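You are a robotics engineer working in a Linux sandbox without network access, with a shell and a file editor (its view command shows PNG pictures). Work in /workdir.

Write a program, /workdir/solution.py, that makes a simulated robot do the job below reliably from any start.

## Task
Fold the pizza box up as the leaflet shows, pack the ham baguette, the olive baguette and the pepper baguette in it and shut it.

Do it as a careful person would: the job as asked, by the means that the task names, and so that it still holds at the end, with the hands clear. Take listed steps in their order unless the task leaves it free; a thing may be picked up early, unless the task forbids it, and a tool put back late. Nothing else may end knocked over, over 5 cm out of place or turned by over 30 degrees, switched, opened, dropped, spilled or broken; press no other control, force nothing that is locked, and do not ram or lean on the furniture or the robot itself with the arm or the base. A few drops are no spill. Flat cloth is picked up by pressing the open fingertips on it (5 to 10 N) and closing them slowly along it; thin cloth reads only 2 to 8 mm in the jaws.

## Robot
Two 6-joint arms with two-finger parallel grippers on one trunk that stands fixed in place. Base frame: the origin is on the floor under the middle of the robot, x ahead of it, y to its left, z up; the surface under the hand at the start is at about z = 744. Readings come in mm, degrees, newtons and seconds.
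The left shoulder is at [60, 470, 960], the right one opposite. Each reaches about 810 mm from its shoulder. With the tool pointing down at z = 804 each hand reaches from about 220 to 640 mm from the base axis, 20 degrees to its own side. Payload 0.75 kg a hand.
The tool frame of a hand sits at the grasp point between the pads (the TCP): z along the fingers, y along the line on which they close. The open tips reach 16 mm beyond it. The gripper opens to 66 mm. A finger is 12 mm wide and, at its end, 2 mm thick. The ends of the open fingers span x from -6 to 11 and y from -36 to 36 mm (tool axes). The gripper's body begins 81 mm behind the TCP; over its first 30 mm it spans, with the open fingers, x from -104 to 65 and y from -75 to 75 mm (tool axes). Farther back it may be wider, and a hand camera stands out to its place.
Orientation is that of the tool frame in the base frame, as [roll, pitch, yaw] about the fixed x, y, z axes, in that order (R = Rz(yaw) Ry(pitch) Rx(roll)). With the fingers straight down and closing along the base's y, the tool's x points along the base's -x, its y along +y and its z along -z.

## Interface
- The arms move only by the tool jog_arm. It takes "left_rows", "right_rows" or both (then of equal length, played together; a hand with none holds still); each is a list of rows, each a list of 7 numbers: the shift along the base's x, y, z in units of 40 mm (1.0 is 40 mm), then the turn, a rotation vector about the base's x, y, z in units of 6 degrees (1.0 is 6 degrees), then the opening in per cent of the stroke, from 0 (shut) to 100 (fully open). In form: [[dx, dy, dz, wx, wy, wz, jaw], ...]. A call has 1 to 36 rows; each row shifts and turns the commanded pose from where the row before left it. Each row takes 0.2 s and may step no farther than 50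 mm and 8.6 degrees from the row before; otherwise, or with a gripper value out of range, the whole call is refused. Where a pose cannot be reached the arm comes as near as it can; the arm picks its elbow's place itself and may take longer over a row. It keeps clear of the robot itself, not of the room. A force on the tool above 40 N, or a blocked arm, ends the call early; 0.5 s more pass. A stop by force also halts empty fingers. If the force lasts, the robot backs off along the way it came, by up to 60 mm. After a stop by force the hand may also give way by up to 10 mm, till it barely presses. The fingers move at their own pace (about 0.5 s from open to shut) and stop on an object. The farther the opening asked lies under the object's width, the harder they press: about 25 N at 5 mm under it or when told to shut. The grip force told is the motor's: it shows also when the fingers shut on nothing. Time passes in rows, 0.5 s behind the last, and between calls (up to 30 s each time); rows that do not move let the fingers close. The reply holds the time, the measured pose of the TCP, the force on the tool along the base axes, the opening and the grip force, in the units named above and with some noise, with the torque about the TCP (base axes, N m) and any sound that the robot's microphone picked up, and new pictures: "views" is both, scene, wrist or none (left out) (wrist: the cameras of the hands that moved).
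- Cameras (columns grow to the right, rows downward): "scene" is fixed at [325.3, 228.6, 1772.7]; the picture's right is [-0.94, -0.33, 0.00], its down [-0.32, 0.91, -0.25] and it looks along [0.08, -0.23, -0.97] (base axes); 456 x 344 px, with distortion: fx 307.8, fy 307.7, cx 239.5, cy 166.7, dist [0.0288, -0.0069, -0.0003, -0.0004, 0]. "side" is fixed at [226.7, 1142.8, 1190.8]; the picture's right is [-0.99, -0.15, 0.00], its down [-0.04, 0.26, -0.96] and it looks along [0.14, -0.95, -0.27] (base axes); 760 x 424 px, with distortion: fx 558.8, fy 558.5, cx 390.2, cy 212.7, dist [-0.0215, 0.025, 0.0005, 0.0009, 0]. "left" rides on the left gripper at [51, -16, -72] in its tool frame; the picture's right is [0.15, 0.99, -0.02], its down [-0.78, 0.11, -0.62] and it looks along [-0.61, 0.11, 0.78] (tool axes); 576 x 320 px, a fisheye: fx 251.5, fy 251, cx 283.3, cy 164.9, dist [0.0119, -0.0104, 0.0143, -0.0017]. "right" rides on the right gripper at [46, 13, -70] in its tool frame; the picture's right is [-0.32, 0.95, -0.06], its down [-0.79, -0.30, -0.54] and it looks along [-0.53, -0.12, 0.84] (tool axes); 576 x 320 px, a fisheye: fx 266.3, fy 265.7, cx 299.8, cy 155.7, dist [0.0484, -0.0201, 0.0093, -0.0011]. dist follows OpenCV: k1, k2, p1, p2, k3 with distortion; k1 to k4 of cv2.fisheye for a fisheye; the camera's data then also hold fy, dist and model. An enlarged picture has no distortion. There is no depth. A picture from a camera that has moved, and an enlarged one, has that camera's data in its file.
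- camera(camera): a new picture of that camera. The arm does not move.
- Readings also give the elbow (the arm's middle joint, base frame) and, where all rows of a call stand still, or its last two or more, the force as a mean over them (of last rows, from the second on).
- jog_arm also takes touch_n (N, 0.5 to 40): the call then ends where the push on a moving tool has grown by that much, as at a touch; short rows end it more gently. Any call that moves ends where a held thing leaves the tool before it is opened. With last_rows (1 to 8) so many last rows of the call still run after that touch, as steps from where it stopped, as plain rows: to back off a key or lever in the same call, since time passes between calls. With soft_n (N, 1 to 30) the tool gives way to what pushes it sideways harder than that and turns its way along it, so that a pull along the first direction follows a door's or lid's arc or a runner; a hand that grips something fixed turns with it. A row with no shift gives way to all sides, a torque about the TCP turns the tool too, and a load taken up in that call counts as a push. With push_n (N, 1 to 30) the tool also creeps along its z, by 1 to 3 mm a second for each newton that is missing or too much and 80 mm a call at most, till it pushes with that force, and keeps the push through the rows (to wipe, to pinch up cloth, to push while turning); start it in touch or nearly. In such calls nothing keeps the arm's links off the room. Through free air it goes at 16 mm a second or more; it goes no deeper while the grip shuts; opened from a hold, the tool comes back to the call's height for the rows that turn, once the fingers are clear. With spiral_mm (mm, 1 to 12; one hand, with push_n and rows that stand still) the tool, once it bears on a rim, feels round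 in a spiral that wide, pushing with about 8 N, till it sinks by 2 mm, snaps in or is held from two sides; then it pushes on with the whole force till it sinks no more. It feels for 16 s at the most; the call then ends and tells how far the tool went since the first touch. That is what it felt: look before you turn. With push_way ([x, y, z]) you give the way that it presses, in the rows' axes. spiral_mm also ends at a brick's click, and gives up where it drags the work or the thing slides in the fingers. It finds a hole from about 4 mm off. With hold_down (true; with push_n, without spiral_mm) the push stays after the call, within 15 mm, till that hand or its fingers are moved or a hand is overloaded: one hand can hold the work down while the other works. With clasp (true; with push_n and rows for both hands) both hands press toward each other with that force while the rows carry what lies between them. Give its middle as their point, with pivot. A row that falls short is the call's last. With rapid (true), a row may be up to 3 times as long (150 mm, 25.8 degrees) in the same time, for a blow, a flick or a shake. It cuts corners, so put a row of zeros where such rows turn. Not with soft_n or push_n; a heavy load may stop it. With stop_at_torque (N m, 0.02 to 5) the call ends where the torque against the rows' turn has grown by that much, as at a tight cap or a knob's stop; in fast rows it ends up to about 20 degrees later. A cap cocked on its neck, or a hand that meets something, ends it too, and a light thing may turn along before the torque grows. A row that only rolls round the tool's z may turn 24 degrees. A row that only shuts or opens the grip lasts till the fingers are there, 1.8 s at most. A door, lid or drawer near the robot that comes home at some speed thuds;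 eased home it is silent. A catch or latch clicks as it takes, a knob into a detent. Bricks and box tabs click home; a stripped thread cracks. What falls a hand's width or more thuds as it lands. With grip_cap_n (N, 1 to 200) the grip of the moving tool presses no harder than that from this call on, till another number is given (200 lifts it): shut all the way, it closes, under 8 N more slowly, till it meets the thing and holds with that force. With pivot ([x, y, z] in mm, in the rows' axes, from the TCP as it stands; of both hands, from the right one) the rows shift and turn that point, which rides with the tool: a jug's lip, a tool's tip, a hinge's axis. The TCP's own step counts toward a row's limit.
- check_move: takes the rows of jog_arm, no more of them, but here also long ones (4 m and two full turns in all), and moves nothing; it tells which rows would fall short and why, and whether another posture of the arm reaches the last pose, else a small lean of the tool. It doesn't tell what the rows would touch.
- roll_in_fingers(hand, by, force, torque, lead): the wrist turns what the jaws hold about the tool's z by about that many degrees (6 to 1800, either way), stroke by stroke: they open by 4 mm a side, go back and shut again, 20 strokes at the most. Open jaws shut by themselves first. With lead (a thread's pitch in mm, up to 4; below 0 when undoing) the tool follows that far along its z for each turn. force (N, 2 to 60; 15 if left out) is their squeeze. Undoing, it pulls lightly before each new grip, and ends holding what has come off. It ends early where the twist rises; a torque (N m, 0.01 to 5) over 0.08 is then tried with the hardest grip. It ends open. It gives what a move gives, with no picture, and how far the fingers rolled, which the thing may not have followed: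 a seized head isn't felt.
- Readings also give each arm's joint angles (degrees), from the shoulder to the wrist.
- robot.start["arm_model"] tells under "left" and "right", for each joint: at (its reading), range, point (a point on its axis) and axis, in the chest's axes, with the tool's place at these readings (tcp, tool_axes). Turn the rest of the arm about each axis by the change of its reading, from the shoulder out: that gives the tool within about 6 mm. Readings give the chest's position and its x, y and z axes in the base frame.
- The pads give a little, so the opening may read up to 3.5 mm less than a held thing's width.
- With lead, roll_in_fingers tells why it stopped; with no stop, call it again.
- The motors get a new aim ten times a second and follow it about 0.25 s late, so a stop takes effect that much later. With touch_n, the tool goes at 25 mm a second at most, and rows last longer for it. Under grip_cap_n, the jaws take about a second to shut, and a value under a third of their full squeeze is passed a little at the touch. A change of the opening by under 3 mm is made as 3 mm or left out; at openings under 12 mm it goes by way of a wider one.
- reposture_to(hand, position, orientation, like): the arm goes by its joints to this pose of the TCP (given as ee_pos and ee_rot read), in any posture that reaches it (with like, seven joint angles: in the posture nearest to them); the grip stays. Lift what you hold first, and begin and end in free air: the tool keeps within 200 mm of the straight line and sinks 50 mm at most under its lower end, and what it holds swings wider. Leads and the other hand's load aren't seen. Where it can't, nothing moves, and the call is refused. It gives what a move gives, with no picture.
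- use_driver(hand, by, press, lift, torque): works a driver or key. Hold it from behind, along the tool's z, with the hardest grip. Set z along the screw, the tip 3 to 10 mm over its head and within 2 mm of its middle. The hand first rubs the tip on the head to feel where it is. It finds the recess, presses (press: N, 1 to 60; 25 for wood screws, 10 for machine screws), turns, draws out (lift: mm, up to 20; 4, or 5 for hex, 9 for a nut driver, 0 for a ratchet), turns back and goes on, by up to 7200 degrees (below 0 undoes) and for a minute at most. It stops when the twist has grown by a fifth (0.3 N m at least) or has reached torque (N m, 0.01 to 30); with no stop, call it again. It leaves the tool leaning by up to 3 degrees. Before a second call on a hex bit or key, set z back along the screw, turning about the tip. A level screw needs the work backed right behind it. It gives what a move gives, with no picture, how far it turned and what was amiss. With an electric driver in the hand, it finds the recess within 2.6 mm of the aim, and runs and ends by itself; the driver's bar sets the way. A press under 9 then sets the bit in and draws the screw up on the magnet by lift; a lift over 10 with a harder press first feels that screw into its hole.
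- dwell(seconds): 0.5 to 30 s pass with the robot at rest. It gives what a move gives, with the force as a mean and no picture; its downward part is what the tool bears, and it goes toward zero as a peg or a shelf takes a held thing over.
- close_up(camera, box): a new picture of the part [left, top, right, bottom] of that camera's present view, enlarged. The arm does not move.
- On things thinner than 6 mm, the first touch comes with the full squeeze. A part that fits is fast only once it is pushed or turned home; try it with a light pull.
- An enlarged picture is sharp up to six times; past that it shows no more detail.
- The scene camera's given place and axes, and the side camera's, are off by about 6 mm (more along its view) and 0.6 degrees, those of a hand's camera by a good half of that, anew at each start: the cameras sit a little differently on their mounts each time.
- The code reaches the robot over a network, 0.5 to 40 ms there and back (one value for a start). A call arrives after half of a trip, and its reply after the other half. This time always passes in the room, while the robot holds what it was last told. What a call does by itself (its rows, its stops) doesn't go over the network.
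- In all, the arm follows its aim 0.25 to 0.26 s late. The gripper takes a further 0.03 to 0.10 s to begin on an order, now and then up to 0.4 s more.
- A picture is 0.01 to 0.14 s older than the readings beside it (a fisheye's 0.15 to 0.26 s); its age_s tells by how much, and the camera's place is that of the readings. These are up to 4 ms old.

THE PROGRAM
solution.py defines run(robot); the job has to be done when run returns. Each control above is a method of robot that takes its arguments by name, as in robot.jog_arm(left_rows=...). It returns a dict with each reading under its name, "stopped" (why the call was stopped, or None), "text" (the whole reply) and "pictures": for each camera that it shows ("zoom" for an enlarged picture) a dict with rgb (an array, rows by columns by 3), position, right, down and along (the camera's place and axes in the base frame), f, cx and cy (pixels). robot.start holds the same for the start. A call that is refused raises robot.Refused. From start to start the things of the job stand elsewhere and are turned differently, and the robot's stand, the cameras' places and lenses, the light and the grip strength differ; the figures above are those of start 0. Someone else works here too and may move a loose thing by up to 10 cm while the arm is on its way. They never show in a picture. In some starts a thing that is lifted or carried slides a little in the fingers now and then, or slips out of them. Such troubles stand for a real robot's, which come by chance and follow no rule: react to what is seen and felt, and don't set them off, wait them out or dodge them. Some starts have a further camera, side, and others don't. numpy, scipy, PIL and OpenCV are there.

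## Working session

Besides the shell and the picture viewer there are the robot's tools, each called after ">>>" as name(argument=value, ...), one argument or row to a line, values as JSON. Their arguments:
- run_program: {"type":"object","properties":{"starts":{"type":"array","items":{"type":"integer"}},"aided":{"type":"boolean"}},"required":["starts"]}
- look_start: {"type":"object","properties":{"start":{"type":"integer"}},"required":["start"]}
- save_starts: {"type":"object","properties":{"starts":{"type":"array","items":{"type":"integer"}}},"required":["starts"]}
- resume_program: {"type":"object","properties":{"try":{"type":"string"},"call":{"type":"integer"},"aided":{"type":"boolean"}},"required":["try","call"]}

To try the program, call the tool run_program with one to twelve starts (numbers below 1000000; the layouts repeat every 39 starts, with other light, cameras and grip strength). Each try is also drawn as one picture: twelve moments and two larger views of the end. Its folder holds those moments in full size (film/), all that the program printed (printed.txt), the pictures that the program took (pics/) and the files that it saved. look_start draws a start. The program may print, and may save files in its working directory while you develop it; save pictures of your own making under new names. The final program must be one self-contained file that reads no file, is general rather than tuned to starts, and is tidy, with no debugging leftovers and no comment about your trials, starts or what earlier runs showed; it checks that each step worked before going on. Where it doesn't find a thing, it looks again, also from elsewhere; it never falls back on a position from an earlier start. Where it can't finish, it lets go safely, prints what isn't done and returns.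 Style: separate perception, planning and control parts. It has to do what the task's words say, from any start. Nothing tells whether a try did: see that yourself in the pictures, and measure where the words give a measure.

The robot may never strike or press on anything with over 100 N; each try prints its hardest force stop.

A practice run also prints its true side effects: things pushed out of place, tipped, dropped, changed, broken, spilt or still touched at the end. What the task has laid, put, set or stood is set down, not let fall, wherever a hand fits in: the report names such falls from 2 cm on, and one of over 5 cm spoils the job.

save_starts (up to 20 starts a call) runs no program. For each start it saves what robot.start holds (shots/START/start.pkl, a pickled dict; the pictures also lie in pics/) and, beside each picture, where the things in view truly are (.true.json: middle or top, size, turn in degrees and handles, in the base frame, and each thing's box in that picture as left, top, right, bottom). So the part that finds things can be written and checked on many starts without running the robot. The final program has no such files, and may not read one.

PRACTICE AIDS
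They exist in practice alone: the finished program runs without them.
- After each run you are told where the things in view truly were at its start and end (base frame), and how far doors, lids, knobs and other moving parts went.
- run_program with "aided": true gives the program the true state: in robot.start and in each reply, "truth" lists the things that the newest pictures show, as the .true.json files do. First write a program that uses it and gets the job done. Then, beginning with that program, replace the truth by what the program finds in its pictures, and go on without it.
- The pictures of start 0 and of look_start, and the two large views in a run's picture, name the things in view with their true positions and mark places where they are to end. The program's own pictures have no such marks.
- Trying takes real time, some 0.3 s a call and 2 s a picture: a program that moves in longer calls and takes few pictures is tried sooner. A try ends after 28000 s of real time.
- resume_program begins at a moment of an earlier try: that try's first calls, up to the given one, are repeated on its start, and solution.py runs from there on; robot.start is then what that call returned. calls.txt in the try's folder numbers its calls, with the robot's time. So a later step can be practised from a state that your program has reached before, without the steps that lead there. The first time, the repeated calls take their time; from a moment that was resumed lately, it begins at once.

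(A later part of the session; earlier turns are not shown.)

View /workdir/runs/067_start280/film.png

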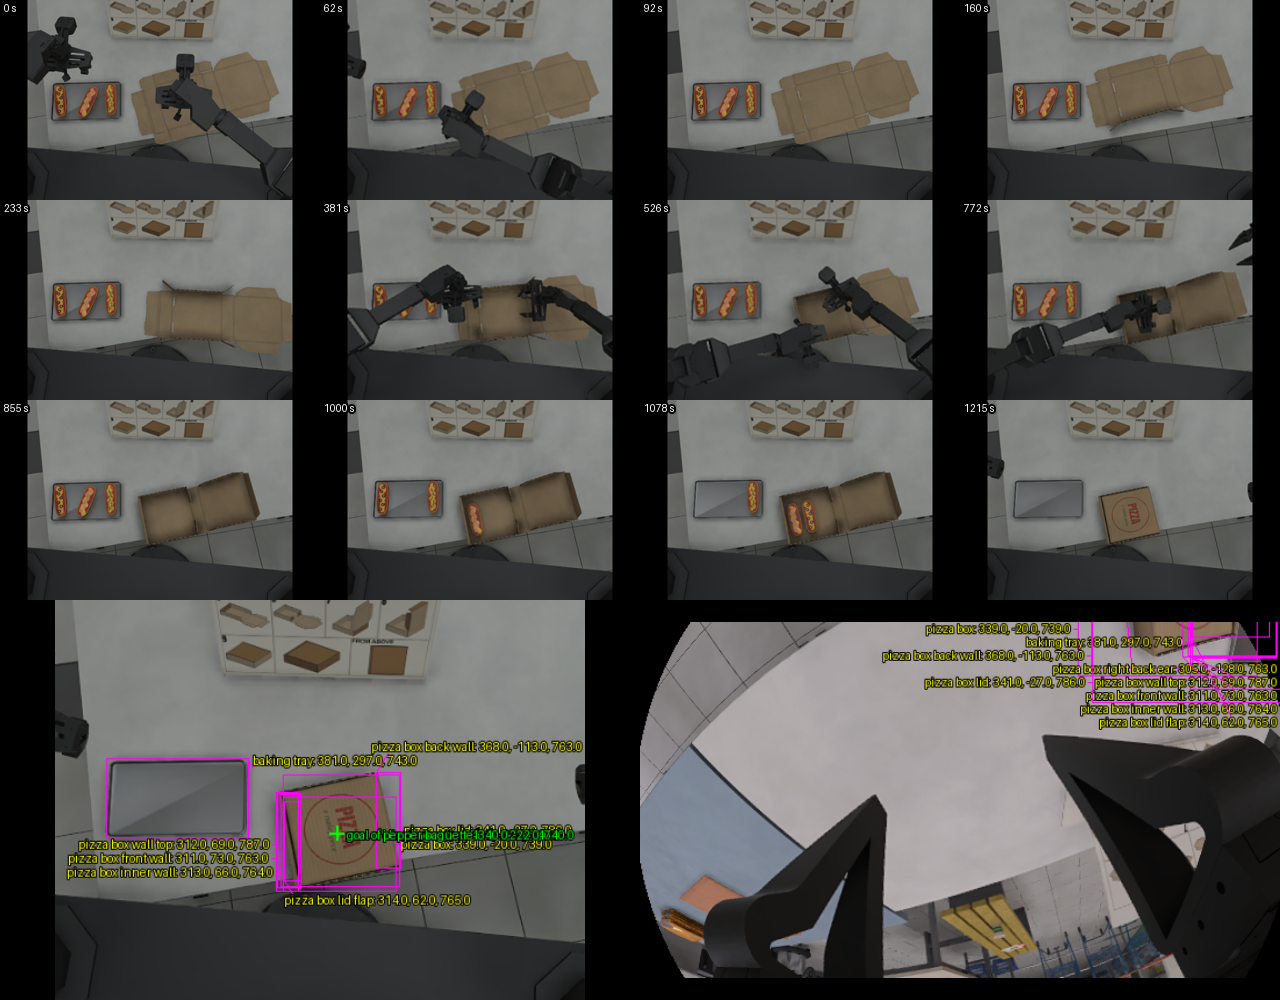

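```bash
cd /workdir && ls runs/067_start273/pics | tail -8; cat > dev/endm.py <<'E'
import sys,glob,cv2,numpy as np
ims=[]
for d in sorted(glob.glob('/workdir/runs/'+sys.argv[1])):
    z=sorted(glob.glob(d+'/pics/*zoom*.png'))
    f=cv2.imread(z[-1] if z and len(sys.argv)<3 else sorted(glob.glob(d+'/film/11_*'))[0]); im=cv2.resize(f,(400,300),interpolation=cv2.INTER_AREA)
    cv2.putText(im,d.split('start')[-1],(5,290),0,0.8,(0,0,255),2); ims.append(im)
while len(ims)%4: ims.append(ims[0]*0)
cv2.imwrite('/tmp/ends.png',np.vstack([np.hstack(ims[i:i+4]) for i in range(0,len(ims),4)]))
E
python3 dev/endm.py '067*' f; grep -n -i "left the tool" runs/067_start28[03]/calls.txt | head; tail -3 runs/067_start280/calls.txt | cut -c1-200
```

```text
572_right.json
572_right.png
576_zoom.json
576_zoom.png
577_left.json
577_left.png
578_right.json
578_right.png
683 1214.7 s close_up
684 1214.7 s camera
685 1214.8 s camera
```

View /tmp/ends.png

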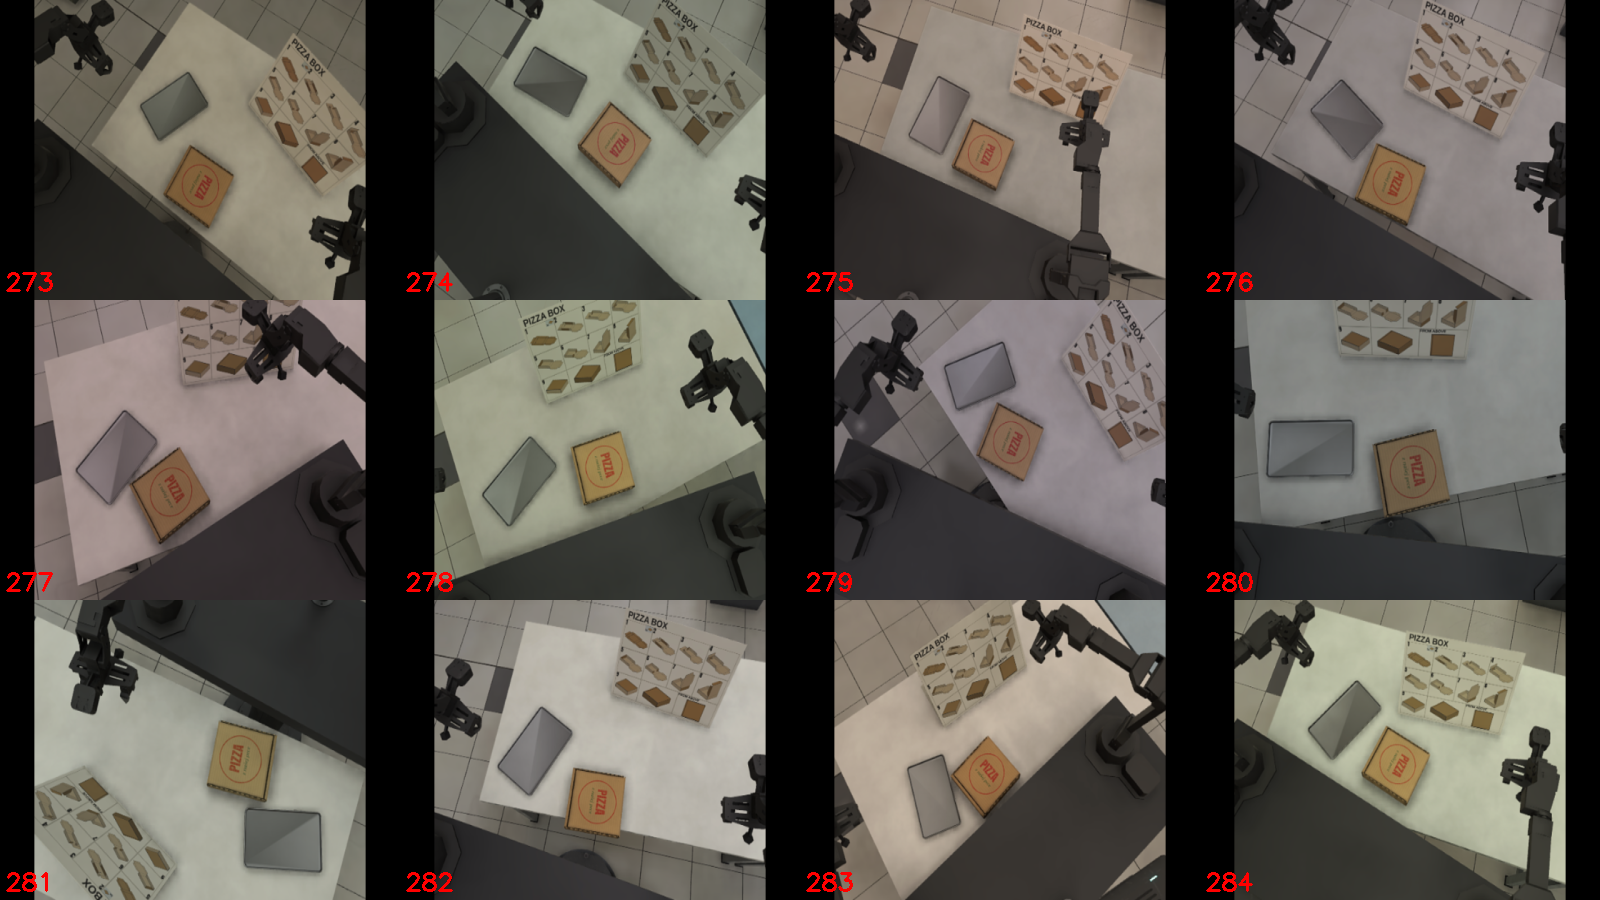

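>>> run_program(
  starts=[285,286,287,288,289,290,291,292,293,294,295,296],
)

```text
start 285: the program ran to its end; ended at 1042 s after 612 calls; force stops 0; side effects: none; picture: runs/068_start285/film.png
truly, at the start (base frame, mm): pizza box middle [404.0, -52.0, 733.0], turned -177.0 degrees; ham baguette middle [377.0, 336.0, 745.0], turned 61.0 degrees; pizza box inside top [404.0, -53.0, 734.0], turned -177.0 degrees; olive baguette middle [536.0, 302.0, 745.0], turned -81.0 degrees; pepper baguette middle [449.0, 300.0, 745.0], turned -126.0 degrees; baking tray middle [466.0, 314.0, 737.0], turned 85.0 degrees; pizza box right side middle [289.0, -58.0, 733.0], turned to 0.0 degrees (shut 90.0, open 0.0); pizza box front wall middle [397.0, 69.0, 733.0], turned to -0.0 degrees (shut 90.0, open 0.0); pizza box right front ear middle [281.0, 64.0, 733.0], turned to -0.0 degrees (shut 90.0, open 0.0); pizza box wall top middle [395.0, 96.0, 733.0], turned to -0.0 degrees (shut 90.0, open 0.0); pizza box back wall middle [411.0, -172.0, 733.0], turned to -0.0 degrees (shut 90.0, open 0.0); pizza box right back ear middle [296.0, -178.0, 733.0], turned to 0.0 degrees (shut 90.0, open 0.0); pizza box inner wall middle [394.0, 123.0, 733.0], turned to 0.0 degrees (shut 90.0, open 0.0); pizza box left side middle [519.0, -45.0, 733.0], turned to 0.0 degrees (shut 90.0, open 0.0); pizza box left front ear middle [512.0, 78.0, 733.0], turned to -0.0 degrees (shut 90.0, open 0.0); pizza box left back ear middle [526.0, -165.0, 733.0], turned to 0.0 degrees (shut 90.0, open 0.0)
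truly, at the end (base frame, mm): pizza box middle [335.0, -18.0, 733.0], turned 170.0 degrees; ham baguette middle [346.0, 35.0, 743.0], turned -12.0 degrees; pizza box inside top [335.0, -19.0, 734.0], turned 170.0 degrees; olive baguette middle [333.0, -23.0, 743.0], turned -11.0 degrees; pepper baguette middle [321.0, -77.0, 743.0], turned 170.0 degrees; baking tray middle [466.0, 315.0, 737.0], turned 85.0 degrees; pizza box left back ear middle [383.0, -121.0, 757.0], turned to 89.4 degrees (shut 90.0, open 0.0); pizza box back wall middle [318.0, -114.0, 757.0], turned to 87.4 degrees (shut 90.0, open 0.0); pizza box wall top middle [352.0, 74.0, 781.0], turned to 80.4 degrees (shut 90.0, open 0.0); pizza box front wall middle [352.0, 77.0, 757.0], turned to 89.5 degrees (shut 90.0, open 0.0); pizza box inner wall middle [351.0, 70.0, 758.0], turned to 98.6 degrees (shut 90.0, open 0.0); pizza box lid flap middle [350.0, 66.0, 761.0], turned to 86.9 degrees (shut 90.0, open 0.0); pizza box left front ear middle [413.0, 63.0, 757.0], turned to 89.6 degrees (shut 90.0, open 0.0); pizza box right front ear middle [290.0, 85.0, 757.0], turned to 89.6 degrees (shut 90.0, open 0.0); pizza box right back ear middle [255.0, -98.0, 757.0], turned to 89.6 degrees (shut 90.0, open 0.0); pizza box left lid wing middle [418.0, -37.0, 762.0], turned to 96.0 degrees (shut 90.0, open 0.0)
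truly, parts that move: pizza box right side turns from 90 (shut) to 0 (open) degrees: 0 at the start, 0 to 145.6 on the way, 89.2 at the end; pizza box front wall turns from 90 (shut) to 0 (open) degrees: -0 at the start, -0 to 91.2 on the way, 89.5 at the end; pizza box right front ear turns from 90 (shut) to 0 (open) degrees: -0 at the start, -26.4 to 131.1 on the way, 89.6 at the end; pizza box wall top turns from 90 (shut) to 0 (open) degrees: -0 at the start, -0 to 97.8 on the way, 80.4 at the end; pizza box back wall turns from 90 (shut) to 0 (open) degrees: -0 at the start, -0.8 to 90.5 on the way, 87.4 at the end; pizza box right back ear turns from 90 (shut) to 0 (open) degrees: 0 at the start, -26.4 to 146.3 on the way, 89.6 at the end; pizza box inner wall turns from 90 (shut) to 0 (open) degrees: 0 at the start, 0 to 109.4 on the way, 98.6 at the end; pizza box left side turns from 90 (shut) to 0 (open) degrees: 0 at the start, 0 to 158.1 on the way, 89.3 at the end
Trouble in raising the sides: the box is not as it was
Trouble in turning the front ears in: the box is not as it was
The box is folded, packed and shut.

start 286: the program ran to its end; ended at 1026 s after 569 calls; force stops 0; side effects: none; picture: runs/068_start286/film.png
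truly, at the start (base frame, mm): pizza box middle [309.0, -226.0, 738.0], turned 163.0 degrees; ham baguette middle [443.0, 90.0, 750.0], turned -146.0 degrees; pizza box inside top [309.0, -228.0, 740.0], turned 163.0 degrees; olive baguette middle [356.0, 125.0, 750.0], turned -99.0 degrees; pepper baguette middle [518.0, 42.0, 750.0], turned -139.0 degrees; pizza box left side middle [420.0, -259.0, 738.0], turned to 0.0 degrees (shut 90.0, open 0.0); pizza box front wall middle [344.0, -110.0, 738.0], turned to -0.0 degrees (shut 90.0, open 0.0); pizza box back wall middle [275.0, -342.0, 738.0], turned to -0.0 degrees (shut 90.0, open 0.0); pizza box left back ear middle [386.0, -374.0, 738.0], turned to 0.0 degrees (shut 90.0, open 0.0); pizza box left front ear middle [455.0, -142.0, 738.0], turned to -0.0 degrees (shut 90.0, open 0.0); pizza box wall top middle [352.0, -84.0, 738.0], turned to -0.0 degrees (shut 90.0, open 0.0); pizza box right side middle [199.0, -193.0, 738.0], turned to 0.0 degrees (shut 90.0, open 0.0); pizza box inner wall middle [360.0, -58.0, 738.0], turned to 0.0 degrees (shut 90.0, open 0.0); pizza box right back ear middle [164.0, -308.0, 738.0], turned to 0.0 degrees (shut 90.0, open 0.0); pizza box right front ear middle [234.0, -76.0, 738.0], turned to -0.0 degrees (shut 90.0, open 0.0); pizza box lid middle [242.0, -452.0, 738.0], turned to 0.0 degrees (shut 90.0, open 0.0)
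truly, at the end (base frame, mm): pizza box middle [344.0, -121.0, 738.0], turned -170.0 degrees; ham baguette middle [331.0, -63.0, 749.0], turned 8.0 degrees; pizza box inside top [344.0, -122.0, 740.0], turned -170.0 degrees; olive baguette middle [347.0, -121.0, 749.0], turned -170.0 degrees; pepper baguette middle [357.0, -177.0, 749.0], turned -171.0 degrees; pizza box back wall middle [360.0, -217.0, 762.0], turned to 87.5 degrees (shut 90.0, open 0.0); pizza box left back ear middle [423.0, -202.0, 762.0], turned to 89.5 degrees (shut 90.0, open 0.0); leaflet middle [660.0, -289.0, 869.0], turned -90.0 degrees; pizza box lid middle [345.0, -128.0, 783.0], turned to 94.3 degrees (shut 90.0, open 0.0); pizza box left lid wing middle [430.0, -110.0, 764.0], turned to 89.8 degrees (shut 90.0, open 0.0); pizza box left side middle [434.0, -105.0, 762.0], turned to 89.5 degrees (shut 90.0, open 0.0); pizza box right lid wing middle [258.0, -139.0, 764.0], turned to 89.0 degrees (shut 90.0, open 0.0); pizza box right side middle [253.0, -136.0, 762.0], turned to 89.5 degrees (shut 90.0, open 0.0); baking tray middle [455.0, 101.0, 742.0], turned -115.0 degrees; pizza box wall top middle [328.0, -28.0, 787.0], turned to 80.8 degrees (shut 90.0, open 0.0)
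truly, parts that move: pizza box left side turns from 90 (shut) to 0 (open) degrees: 0 at the start, 0 to 144.7 on the way, 89.5 at the end; pizza box front wall turns from 90 (shut) to 0 (open) degrees: -0 at the start, -0 to 90.6 on the way, 89.5 at the end; pizza box back wall turns from 90 (shut) to 0 (open) degrees: -0 at the start, -1 to 90.5 on the way, 87.5 at the end; pizza box left back ear turns from 90 (shut) to 0 (open) degrees: 0 at the start, -23.9 to 149.2 on the way, 89.5 at the end; pizza box left front ear turns from 90 (shut) to 0 (open) degrees: -0 at the start, -23.9 to 123.5 on the way, 89.6 at the end; pizza box wall top turns from 90 (shut) to 0 (open) degrees: -0 at the start, -0 to 97.7 on the way, 80.8 at the end; pizza box right side turns from 90 (shut) to 0 (open) degrees: 0 at the start, 0 to 156.5 on the way, 89.5 at the end; pizza box inner wall turns from 90 (shut) to 0 (open) degrees: 0 at the start, 0 to 109.1 on the way, 98.2 at the end
The box is folded, packed and shut.

start 287: the program ran to its end; ended at 1059 s after 596 calls; force stops 0; side effects: none; picture: runs/068_start287/film.png
truly, at the start (base frame, mm): pizza box middle [325.0, -130.0, 749.0], turned 173.0 degrees; ham baguette middle [492.0, 144.0, 762.0], turned -120.0 degrees; pizza box inside top [325.0, -131.0, 751.0], turned 173.0 degrees; olive baguette middle [394.0, 173.0, 762.0], turned 87.0 degrees; pepper baguette middle [325.0, 167.0, 762.0], turned -83.0 degrees; pizza box left side middle [440.0, -144.0, 749.0], turned to 0.0 degrees (shut 90.0, open 0.0); pizza box left back ear middle [425.0, -263.0, 749.0], turned to 0.0 degrees (shut 90.0, open 0.0); pizza box back wall middle [310.0, -250.0, 749.0], turned to -0.0 degrees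 (shut 90.0, open 0.0); pizza box left front ear middle [454.0, -22.0, 749.0], turned to -0.0 degrees (shut 90.0, open 0.0); pizza box front wall middle [339.0, -10.0, 749.0], turned to -0.0 degrees (shut 90.0, open 0.0); pizza box wall top middle [343.0, 17.0, 749.0], turned to -0.0 degrees (shut 90.0, open 0.0); pizza box right side middle [210.0, -116.0, 749.0], turned to 0.0 degrees (shut 90.0, open 0.0); pizza box inner wall middle [346.0, 44.0, 749.0], turned to 0.0 degrees (shut 90.0, open 0.0); pizza box right back ear middle [196.0, -235.0, 749.0], turned to 0.0 degrees (shut 90.0, open 0.0); pizza box right front ear middle [225.0, 6.0, 749.0], turned to -0.0 degrees (shut 90.0, open 0.0); baking tray middle [397.0, 164.0, 753.0], turned -96.0 degrees
truly, at the end (base frame, mm): pizza box middle [307.0, -39.0, 749.0], turned 173.0 degrees; ham baguette middle [305.0, 17.0, 761.0], turned 174.0 degrees; pizza box inside top [307.0, -41.0, 751.0], turned 173.0 degrees; olive baguette middle [299.0, -34.0, 761.0], turned 173.0 degrees; pepper baguette middle [289.0, -101.0, 761.0], turned -7.0 degrees; leaflet middle [667.0, -271.0, 880.0], turned -78.0 degrees; pizza box left back ear middle [361.0, -140.0, 773.0], turned to 89.5 degrees (shut 90.0, open 0.0); baking tray middle [398.0, 164.0, 753.0], turned -96.0 degrees; pizza box back wall middle [296.0, -135.0, 773.0], turned to 89.4 degrees (shut 90.0, open 0.0); pizza box right back ear middle [232.0, -124.0, 773.0], turned to 89.5 degrees (shut 90.0, open 0.0); pizza box left lid wing middle [392.0, -51.0, 778.0], turned to 94.3 degrees (shut 90.0, open 0.0); pizza box wall top middle [318.0, 54.0, 798.0], turned to 81.5 degrees (shut 90.0, open 0.0); pizza box left side middle [399.0, -50.0, 773.0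], turned to 89.1 degrees (shut 90.0, open 0.0); pizza box lid middle [307.0, -44.0, 797.0], turned to 90.5 degrees (shut 90.0, open 0.0); pizza box left front ear middle [381.0, 46.0, 774.0], turned to 89.6 degrees (shut 90.0, open 0.0); pizza box front wall middle [319.0, 57.0, 773.0], turned to 89.5 degrees (shut 90.0, open 0.0)
truly, parts that move: pizza box left side turns from 90 (shut) to 0 (open) degrees: 0 at the start, 0 to 147 on the way, 89.1 at the end; pizza box left back ear turns from 90 (shut) to 0 (open) degrees: 0 at the start, -27.9 to 141.2 on the way, 89.5 at the end; pizza box back wall turns from 90 (shut) to 0 (open) degrees: -0 at the start, -0.6 to 90.5 on the way, 89.4 at the end; pizza box left front ear turns from 90 (shut) to 0 (open) degrees: -0 at the start, -28 to 140.1 on the way, 89.6 at the end; pizza box front wall turns from 90 (shut) to 0 (open) degrees: -0 at the start, -0 to 90.8 on the way, 89.5 at the end; pizza box wall top turns from 90 (shut) to 0 (open) degrees: -0 at the start, -0 to 97.8 on the way, 81.5 at the end; pizza box right side turns from 90 (shut) to 0 (open) degrees: 0 at the start, 0 to 154.9 on the way, 89.1 at the end; pizza box inner wall turns from 90 (shut) to 0 (open) degrees: 0 at the start, 0 to 109.3 on the way, 97.6 at the end
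The box is folded, packed and shut.

start 288: the program ran to its end; ended at 1012 s after 574 calls; force stops 0; side effects: none; picture: runs/068_start288/film.png
truly, at the start (base frame, mm): pizza box middle [369.0, -152.0, 743.0], turned 176.0 degrees; ham baguette middle [571.0, 272.0, 756.0], turned -39.0 degrees; pizza box inside top [369.0, -154.0, 745.0], turned 176.0 degrees; olive baguette middle [524.0, 221.0, 756.0], turned -59.0 degrees; pepper baguette middle [460.0, 165.0, 756.0], turned -30.0 degrees; baking tray middle [522.0, 211.0, 747.0], turned -43.0 degrees; pizza box right side middle [253.0, -144.0, 743.0], turned to 0.0 degrees (shut 90.0, open 0.0); pizza box front wall middle [377.0, -32.0, 743.0], turned to -0.0 degrees (shut 90.0, open 0.0); pizza box inner wall middle [381.0, 22.0, 743.0], turned to 0.0 degrees (shut 90.0, open 0.0); pizza box right front ear middle [262.0, -22.0, 743.0], turned to -0.0 degrees (shut 90.0, open 0.0); pizza box wall top middle [379.0, -4.0, 743.0], turned to -0.0 degrees (shut 90.0, open 0.0); pizza box left side middle [484.0, -160.0, 743.0], turned to 0.0 degrees (shut 90.0, open 0.0); pizza box back wall middle [360.0, -273.0, 743.0], turned to -0.0 degrees (shut 90.0, open 0.0); pizza box right back ear middle [245.0, -264.0, 743.0], turned to 0.0 degrees (shut 90.0, open 0.0); pizza box left front ear middle [493.0, -38.0, 743.0], turned to -0.0 degrees (shut 90.0, open 0.0); pizza box left back ear middle [476.0, -280.0, 743.0], turned to 0.0 degrees (shut 90.0, open 0.0)
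truly, at the end (base frame, mm): pizza box middle [359.0, -19.0, 743.0], turned -170.0 degrees; ham baguette middle [348.0, 35.0, 755.0], turned 11.0 degrees; pizza box inside top [359.0, -21.0, 745.0], turned -170.0 degrees; olive baguette middle [355.0, -16.0, 755.0], turned 10.0 degrees; pepper baguette middle [368.0, -81.0, 755.0], turned 10.0 degrees; baking tray middle [522.0, 211.0, 747.0], turned -43.0 degrees; leaflet middle [696.0, -234.0, 874.0], turned -88.0 degrees; pizza box back wall middle [376.0, -114.0, 767.0], turned to 89.9 degrees (shut 90.0, open 0.0); pizza box right back ear middle [312.0, -123.0, 767.0], turned to 89.6 degrees (shut 90.0, open 0.0); pizza box left back ear middle [439.0, -99.0, 767.0], turned to 89.6 degrees (shut 90.0, open 0.0); pizza box left front ear middle [404.0, 84.0, 768.0], turned to 89.6 degrees (shut 90.0, open 0.0); pizza box wall top middle [342.0, 73.0, 792.0], turned to 81.5 degrees (shut 90.0, open 0.0); pizza box front wall middle [341.0, 76.0, 767.0], turned to 89.5 degrees (shut 90.0, open 0.0); pizza box inner wall middle [343.0, 69.0, 769.0], turned to 97.5 degrees (shut 90.0, open 0.0); pizza box lid flap middle [343.0, 66.0, 767.0], turned to 88.7 degrees (shut 90.0, open 0.0); pizza box lid middle [360.0, -24.0, 789.0], turned to 91.5 degrees (shut 90.0, open 0.0)
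truly, parts that move: pizza box right side turns from 90 (shut) to 0 (open) degrees: 0 at the start, 0 to 151.7 on the way, 89.3 at the end; pizza box front wall turns from 90 (shut) to 0 (open) degrees: -0 at the start, -0 to 90.9 on the way, 89.5 at the end; pizza box inner wall turns from 90 (shut) to 0 (open) degrees: 0 at the start, 0 to 109.1 on the way, 97.5 at the end; pizza box right front ear turns from 90 (shut) to 0 (open) degrees: -0 at the start, -48.4 to 131.8 on the way, 89.6 at the end; pizza box wall top turns from 90 (shut) to 0 (open) degrees: -0 at the start, -0 to 98.3 on the way, 81.5 at the end; pizza box left side turns from 90 (shut) to 0 (open) degrees: 0 at the start, 0 to 159.4 on the way, 89.3 at the end; pizza box back wall turns from 90 (shut) to 0 (open) degrees: -0 at the start, -0.9 to 90.5 on the way, 89.9 at the end; pizza box right back ear turns from 90 (shut) to 0 (open) degrees: 0 at the start, -48.3 to 153.1 on the way, 89.6 at the end
The box is folded, packed and shut.

start 289: the program ran to its end; ended at 1007 s after 580 calls; force stops 0; side effects: none; picture: runs/068_start289/film.png
truly, at the start (base frame, mm): pizza box middle [357.0, -84.0, 748.0], turned -165.0 degrees; ham baguette middle [400.0, 281.0, 761.0], turned -175.0 degrees; pizza box inside top [358.0, -86.0, 750.0], turned -165.0 degrees; olive baguette middle [343.0, 227.0, 761.0], turned -16.0 degrees; pepper baguette middle [448.0, 360.0, 761.0], turned 153.0 degrees; pizza box front wall middle [326.0, 32.0, 748.0], turned to -0.0 degrees (shut 90.0, open 0.0); pizza box right front ear middle [214.0, 5.0, 748.0], turned to -0.0 degrees (shut 90.0, open 0.0); pizza box wall top middle [319.0, 59.0, 748.0], turned to -0.0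 degrees (shut 90.0, open 0.0); baking tray middle [391.0, 289.0, 752.0], turned -35.0 degrees; pizza box inner wall middle [313.0, 85.0, 748.0], turned to 0.0 degrees (shut 90.0, open 0.0); pizza box right side middle [245.0, -114.0, 748.0], turned to 0.0 degrees (shut 90.0, open 0.0); pizza box left front ear middle [438.0, 63.0, 748.0], turned to -0.0 degrees (shut 90.0, open 0.0); pizza box left side middle [469.0, -55.0, 748.0], turned to 0.0 degrees (shut 90.0, open 0.0); pizza box back wall middle [388.0, -201.0, 748.0], turned to -0.0 degrees (shut 90.0, open 0.0); pizza box right back ear middle [276.0, -230.0, 748.0], turned to 0.0 degrees (shut 90.0, open 0.0); pizza box left back ear middle [499.0, -171.0, 748.0], turned to 0.0 degrees (shut 90.0, open 0.0)
truly, at the end (base frame, mm): pizza box middle [340.0, -20.0, 748.0], turned -165.0 degrees; ham baguette middle [328.0, 33.0, 760.0], turned -166.0 degrees; pizza box inside top [341.0, -21.0, 750.0], turned -165.0 degrees; olive baguette middle [340.0, -24.0, 760.0], turned 15.0 degrees; pepper baguette middle [356.0, -83.0, 760.0], turned -166.0 degrees; baking tray middle [391.0, 287.0, 752.0], turned -35.0 degrees; pizza box back wall middle [365.0, -114.0, 772.0], turned to 87.5 degrees (shut 90.0, open 0.0); pizza box right back ear middle [302.0, -127.0, 773.0], turned to 89.5 degrees (shut 90.0, open 0.0); pizza box left back ear middle [427.0, -94.0, 773.0], turned to 89.6 degrees (shut 90.0, open 0.0); pizza box left front ear middle [377.0, 86.0, 773.0], turned to 89.6 degrees (shut 90.0, open 0.0); pizza box wall top middle [317.0, 71.0, 797.0], turned to 81.0 degrees (shut 90.0, open 0.0); pizza box front wall middle [316.0, 74.0, 772.0], turned to 89.5 degrees (shut 90.0, open 0.0); pizza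 box inner wall middle [318.0, 67.0, 774.0], turned to 98.1 degrees (shut 90.0, open 0.0); pizza box lid flap middle [319.0, 63.0, 772.0], turned to 85.8 degrees (shut 90.0, open 0.0); pizza box lid middle [342.0, -27.0, 794.0], turned to 94.0 degrees (shut 90.0, open 0.0)
truly, parts that move: pizza box front wall turns from 90 (shut) to 0 (open) degrees: -0 at the start, -0 to 90.6 on the way, 89.5 at the end; pizza box right front ear turns from 90 (shut) to 0 (open) degrees: -0 at the start, -28.6 to 136.1 on the way, 89.6 at the end; pizza box wall top turns from 90 (shut) to 0 (open) degrees: -0 at the start, -0 to 97.7 on the way, 81 at the end; pizza box inner wall turns from 90 (shut) to 0 (open) degrees: 0 at the start, 0 to 109.1 on the way, 98.1 at the end; pizza box right side turns from 90 (shut) to 0 (open) degrees: 0 at the start, 0 to 146.9 on the way, 89.5 at the end; pizza box left front ear turns from 90 (shut) to 0 (open) degrees: -0 at the start, -70.8 to 140.4 on the way, 89.6 at the end; pizza box left side turns from 90 (shut) to 0 (open) degrees: 0 at the start, 0 to 158.6 on the way, 89.5 at the end; pizza box back wall turns from 90 (shut) to 0 (open) degrees: -0 at the start, -0.3 to 90.5 on the way, 87.5 at the end
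The box is folded, packed and shut.

start 290: the program ran to its end; ended at 1079 s after 640 calls; force stops 3, the hardest at 46 N; side effects: none; picture: runs/068_start290/film.png
truly, at the start (base frame, mm): pizza box middle [300.0, -99.0, 747.0], turned 173.0 degrees; ham baguette middle [395.0, 303.0, 760.0], turned 19.0 degrees; pizza box inside top [299.0, -101.0, 749.0], turned 173.0 degrees; olive baguette middle [455.0, 191.0, 760.0], turned 31.0 degrees; pepper baguette middle [427.0, 250.0, 760.0], turned 8.0 degrees; pizza box right side middle [185.0, -85.0, 747.0], turned to 0.0 degrees (shut 90.0, open 0.0); pizza box front wall middle [314.0, 20.0, 747.0], turned to -0.0 degrees (shut 90.0, open 0.0); pizza box left side middle [414.0, -114.0, 747.0], turned to 0.0 degrees (shut 90.0, open 0.0); pizza box back wall middle [285.0, -219.0, 747.0], turned to -0.0 degrees (shut 90.0, open 0.0); pizza box wall top middle [318.0, 48.0, 747.0], turned to -0.0 degrees (shut 90.0, open 0.0); baking tray middle [427.0, 250.0, 751.0], turned 30.0 degrees; pizza box right front ear middle [200.0, 36.0, 747.0], turned to -0.0 degrees (shut 90.0, open 0.0); pizza box inner wall middle [321.0, 74.0, 747.0], turned to 0.0 degrees (shut 90.0, open 0.0); pizza box right back ear middle [170.0, -205.0, 747.0], turned to 0.0 degrees (shut 90.0, open 0.0); pizza box left front ear middle [429.0, 8.0, 747.0], turned to -0.0 degrees (shut 90.0, open 0.0); pizza box left back ear middle [399.0, -233.0, 747.0], turned to 0.0 degrees (shut 90.0, open 0.0)
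truly, at the end (base frame, mm): pizza box middle [357.0, -51.0, 747.0], turned 169.0 degrees; ham baguette middle [368.0, -1.0, 759.0], turned -12.0 degrees; pizza box inside top [357.0, -53.0, 749.0], turned 169.0 degrees; olive baguette middle [356.0, -54.0, 759.0], turned -13.0 degrees; pepper baguette middle [342.0, -113.0, 759.0], turned -10.0 degrees; baking tray middle [430.0, 251.0, 751.0], turned 30.0 degrees; pizza box left back ear middle [403.0, -155.0, 771.0], turned to 89.5 degrees (shut 90.0, open 0.0); leaflet middle [625.0, -177.0, 879.0], turned -106.0 degrees; pizza box back wall middle [338.0, -146.0, 772.0], turned to 89.2 degrees (shut 90.0, open 0.0); pizza box right back ear middle [276.0, -130.0, 772.0], turned to 89.5 degrees (shut 90.0, open 0.0); pizza box left lid wing middle [440.0, -70.0, 774.0], turned to 95.2 degrees (shut 90.0, open 0.0); pizza box left side middle [447.0, -69.0, 772.0], turned to 89.7 degrees (shut 90.0, open 0.0); pizza box lid middle [356.0, -57.0, 793.0], turned to 92.5 degrees (shut 90.0, open 0.0); pizza box wall top middle [375.0, 41.0, 796.0], turned to 81.3 degrees (shut 90.0, open 0.0); pizza box front wall middle [375.0, 44.0, 772.0], turned to 89.5 degrees (shut 90.0, open 0.0); pizza box right front ear middle [313.0, 52.0, 772.0], turned to 89.6 degrees (shut 90.0, open 0.0)
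truly, parts that move: pizza box right side turns from 90 (shut) to 0 (open) degrees: 0 at the start, 0 to 145.1 on the way, 89.4 at the end; pizza box front wall turns from 90 (shut) to 0 (open) degrees: -0 at the start, -0 to 90.6 on the way, 89.5 at the end; pizza box left side turns from 90 (shut) to 0 (open) degrees: 0 at the start, 0 to 158.1 on the way, 89.7 at the end; pizza box back wall turns from 90 (shut) to 0 (open) degrees: -0 at the start, -0.7 to 90.5 on the way, 89.2 at the end; pizza box wall top turns from 90 (shut) to 0 (open) degrees: -0 at the start, -0 to 98.2 on the way, 81.3 at the end; pizza box right front ear turns from 90 (shut) to 0 (open) degrees: -0 at the start, -25 to 140.2 on the way, 89.6 at the end; pizza box inner wall turns from 90 (shut) to 0 (open) degrees: 0 at the start, 0 to 109.5 on the way, 97.8 at the end; pizza box right back ear turns from 90 (shut) to 0 (open) degrees: 0 at the start, -25 to 147.9 on the way, 89.5 at the end
Trouble in raising the back wall: stopped in row 6 (right hand): the force on the tool passed its limit at 42 N (the readings are from after the stop); the commanded pose is now the measured one
Trouble in raising the back wall: stopped in row 6 (right hand): the force on the tool passed its limit at 46 N (the readings are from after the stop); the commanded pose is now the measured one
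Trouble in raising the back wall: stopped in row 6 (right hand): the force on the tool passed its limit at 41 N (the readings are from after the stop); the commanded pose is now the measured one
The box is folded, packed and shut.

start 291: the program ran to its end; ended at 1021 s after 591 calls; force stops 0; side effects: none; picture: runs/068_start291/film.png
truly, at the start (base frame, mm): pizza box middle [443.0, -120.0, 738.0], turned -160.0 degrees; ham baguette middle [476.0, 158.0, 750.0], turned -132.0 degrees; pizza box inside top [443.0, -121.0, 740.0], turned -160.0 degrees; olive baguette middle [388.0, 191.0, 750.0], turned -99.0 degrees; pepper baguette middle [545.0, 131.0, 750.0], turned -104.0 degrees; pizza box right side middle [334.0, -158.0, 738.0], turned to -0.0 degrees (shut 90.0, open 0.0); pizza box front wall middle [403.0, -6.0, 738.0], turned to -0.0 degrees (shut 90.0, open 0.0); pizza box back wall middle [483.0, -234.0, 738.0], turned to 0.0 degrees (shut 90.0, open 0.0); pizza box right back ear middle [374.0, -272.0, 738.0], turned to 0.0 degrees (shut 90.0, open 0.0); pizza box right front ear middle [293.0, -43.0, 738.0], turned to -0.0 degrees (shut 90.0, open 0.0); pizza box wall top middle [393.0, 20.0, 738.0], turned to 0.0 degrees (shut 90.0, open 0.0); pizza box left side middle [552.0, -81.0, 738.0], turned to 0.0 degrees (shut 90.0, open 0.0); pizza box inner wall middle [384.0, 45.0, 738.0], turned to 0.0 degrees (shut 90.0, open 0.0); pizza box left back ear middle [592.0, -195.0, 738.0], turned to 0.0 degrees (shut 90.0, open 0.0); pizza box left front ear middle [511.0, 34.0, 738.0], turned to 0.0 degrees (shut 90.0, open 0.0); baking tray middle [471.0, 170.0, 742.0], turned 69.0 degrees
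truly, at the end (base frame, mm): pizza box middle [331.0, -32.0, 738.0], turned -174.0 degrees; ham baguette middle [325.0, 23.0, 749.0], turned -173.0 degrees; pizza box inside top [331.0, -33.0, 740.0], turned -174.0 degrees; olive baguette middle [329.0, -33.0, 749.0], turned -173.0 degrees; pepper baguette middle [335.0, -92.0, 749.0], turned -173.0 degrees; baking tray middle [472.0, 170.0, 742.0], turned 69.0 degrees; pizza box back wall middle [341.0, -128.0, 762.0], turned to 87.9 degrees (shut 90.0, open 0.0); pizza box left back ear middle [405.0, -117.0, 762.0], turned to 89.4 degrees (shut 90.0, open 0.0); leaflet middle [754.0, -303.0, 869.0], turned -77.0 degrees; pizza box right back ear middle [276.0, -130.0, 762.0], turned to 93.4 degrees (shut 90.0, open 0.0); pizza box left front ear middle [383.0, 68.0, 762.0], turned to 89.6 degrees (shut 90.0, open 0.0); pizza box wall top middle [320.0, 61.0, 787.0], turned to 80.8 degrees (shut 90.0, open 0.0); pizza box front wall middle [320.0, 65.0, 762.0], turned to 89.5 degrees (shut 90.0, open 0.0); pizza box inner wall middle [321.0, 58.0, 764.0], turned to 98.2 degrees (shut 90.0, open 0.0); pizza box lid middle [331.0, -38.0, 785.0], turned to 92.7 degrees (shut 90.0, open 0.0); pizza box lid flap middle [321.0, 53.0, 764.0], turned to 87.0 degrees (shut 90.0, open 0.0)
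truly, parts that move: pizza box right side turns from 90 (shut) to 0 (open) degrees: -0 at the start, -0 to 148.1 on the way, 89.3 at the end; pizza box front wall turns from 90 (shut) to 0 (open) degrees: -0 at the start, -0 to 90.5 on the way, 89.5 at the end; pizza box back wall turns from 90 (shut) to 0 (open) degrees: 0 at the start, -1.1 to 90.5 on the way, 87.9 at the end; pizza box right back ear turns from 90 (shut) to 0 (open) degrees: 0 at the start, -33.7 to 160.5 on the way, 93.4 at the end; pizza box right front ear turns from 90 (shut) to 0 (open) degrees: -0 at the start, -33.7 to 132.8 on the way, 89.6 at the end; pizza box wall top turns from 90 (shut) to 0 (open) degrees: 0 at the start, 0 to 97.6 on the way, 80.8 at the end; pizza box left side turns from 90 (shut) to 0 (open) degrees: 0 at the start, 0 to 159.2 on the way, 89.3 at the end; pizza box inner wall turns from 90 (shut) to 0 (open) degrees: 0 at the start, 0 to 110 on the way, 98.2 at the end
The box is folded, packed and shut.

start 292: the program ran to its end; ended at 940 s after 534 calls; force stops 0; side effects: none; picture: runs/068_start292/film.png
truly, at the start (base frame, mm): pizza box middle [315.0, 10.0, 746.0], turned -175.0 degrees; ham baguette middle [548.0, 291.0, 759.0], turned 79.0 degrees; pizza box inside top [316.0, 8.0, 748.0], turned -175.0 degrees; olive baguette middle [402.0, 313.0, 759.0], turned -116.0 degrees; pepper baguette middle [472.0, 295.0, 759.0], turned -113.0 degrees; pizza box back wall middle [325.0, -111.0, 746.0], turned to -0.0 degrees (shut 90.0, open 0.0); pizza box right side middle [200.0, 0.0, 746.0], turned to 0.0 degrees (shut 90.0, open 0.0); pizza box right back ear middle [210.0, -119.0, 746.0], turned to 0.0 degrees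 (shut 90.0, open 0.0); pizza box left side middle [431.0, 19.0, 746.0], turned to 0.0 degrees (shut 90.0, open 0.0); pizza box front wall middle [306.0, 130.0, 746.0], turned to -0.0 degrees (shut 90.0, open 0.0); pizza box left back ear middle [440.0, -101.0, 746.0], turned to 0.0 degrees (shut 90.0, open 0.0); pizza box right front ear middle [190.0, 122.0, 746.0], turned to -0.0 degrees (shut 90.0, open 0.0); baking tray middle [477.0, 305.0, 750.0], turned -106.0 degrees; pizza box wall top middle [304.0, 157.0, 746.0], turned to -0.0 degrees (shut 90.0, open 0.0); pizza box lid middle [335.0, -226.0, 746.0], turned to 0.0 degrees (shut 90.0, open 0.0); pizza box inner wall middle [301.0, 184.0, 746.0], turned to 0.0 degrees (shut 90.0, open 0.0)
truly, at the end (base frame, mm): pizza box middle [326.0, 19.0, 746.0], turned -179.0 degrees; ham baguette middle [322.0, 76.0, 758.0], turned -1.0 degrees; pizza box inside top [326.0, 18.0, 748.0], turned -179.0 degrees; olive baguette middle [325.0, 17.0, 758.0], turned 180.0 degrees; pepper baguette middle [326.0, -42.0, 758.0], turned -179.0 degrees; baking tray middle [486.0, 302.0, 750.0], turned -106.0 degrees; pizza box wall top middle [325.0, 113.0, 795.0], turned to 80.9 degrees (shut 90.0, open 0.0); pizza box left front ear middle [387.0, 114.0, 771.0], turned to 89.6 degrees (shut 90.0, open 0.0); pizza box front wall middle [325.0, 116.0, 770.0], turned to 89.5 degrees (shut 90.0, open 0.0); pizza box inner wall middle [325.0, 109.0, 772.0], turned to 98.2 degrees (shut 90.0, open 0.0); pizza box lid flap middle [325.0, 105.0, 772.0], turned to 86.3 degrees (shut 90.0, open 0.0); pizza box right front ear middle [262.0, 112.0, 771.0], turned to 89.6 degrees (shut 90.0, open 0.0); pizza box left back ear middle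 [392.0, -73.0, 770.0], turned to 89.4 degrees (shut 90.0, open 0.0); pizza box back wall middle [328.0, -78.0, 770.0], turned to 87.4 degrees (shut 90.0, open 0.0); leaflet middle [628.0, -63.0, 877.0], turned -83.0 degrees; pizza box right back ear middle [263.0, -75.0, 770.0], turned to 89.6 degrees (shut 90.0, open 0.0)
truly, parts that move: pizza box back wall turns from 90 (shut) to 0 (open) degrees: -0 at the start, -0.7 to 90.5 on the way, 87.4 at the end; pizza box right side turns from 90 (shut) to 0 (open) degrees: 0 at the start, 0 to 145.5 on the way, 89.3 at the end; pizza box right back ear turns from 90 (shut) to 0 (open) degrees: 0 at the start, -26 to 146.2 on the way, 89.6 at the end; pizza box left side turns from 90 (shut) to 0 (open) degrees: 0 at the start, 0 to 158.3 on the way, 89.3 at the end; pizza box front wall turns from 90 (shut) to 0 (open) degrees: -0 at the start, -0 to 90.5 on the way, 89.5 at the end; pizza box left back ear turns from 90 (shut) to 0 (open) degrees: 0 at the start, -70.3 to 143.5 on the way, 89.4 at the end; pizza box right front ear turns from 90 (shut) to 0 (open) degrees: -0 at the start, -26 to 135.2 on the way, 89.6 at the end; pizza box wall top turns from 90 (shut) to 0 (open) degrees: -0 at the start, -0 to 97.7 on the way, 80.9 at the end
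The box is folded, packed and shut.

start 293: the program ran to its end; ended at 1072 s after 605 calls; force stops 0; side effects: none; picture: runs/068_start293/film.png
truly, at the start (base frame, mm): pizza box middle [297.0, -181.0, 741.0], turned -170.0 degrees; ham baguette middle [246.0, 326.0, 754.0], turned 46.0 degrees; pizza box inside top [297.0, -183.0, 743.0], turned -170.0 degrees; olive baguette middle [365.0, 220.0, 754.0], turned 47.0 degrees; pepper baguette middle [294.0, 284.0, 754.0], turned -135.0 degrees; pizza box front wall middle [277.0, -62.0, 741.0], turned to -0.0 degrees (shut 90.0, open 0.0); pizza box wall top middle [272.0, -35.0, 741.0], turned to -0.0 degrees (shut 90.0, open 0.0); pizza box inner wall middle [268.0, -8.0, 741.0], turned to 0.0 degrees (shut 90.0, open 0.0); baking tray middle [299.0, 272.0, 745.0], turned 45.0 degrees; pizza box left front ear middle [390.0, -41.0, 741.0], turned to -0.0 degrees (shut 90.0, open 0.0); pizza box right front ear middle [162.0, -80.0, 741.0], turned to -0.0 degrees (shut 90.0, open 0.0); pizza box left side middle [411.0, -162.0, 741.0], turned to 0.0 degrees (shut 90.0, open 0.0); pizza box right side middle [183.0, -200.0, 741.0], turned to 0.0 degrees (shut 90.0, open 0.0); pizza box back wall middle [317.0, -300.0, 741.0], turned to -0.0 degrees (shut 90.0, open 0.0); leaflet middle [623.0, -76.0, 872.0], turned -70.0 degrees; pizza box left back ear middle [431.0, -280.0, 741.0], turned to 0.0 degrees (shut 90.0, open 0.0)
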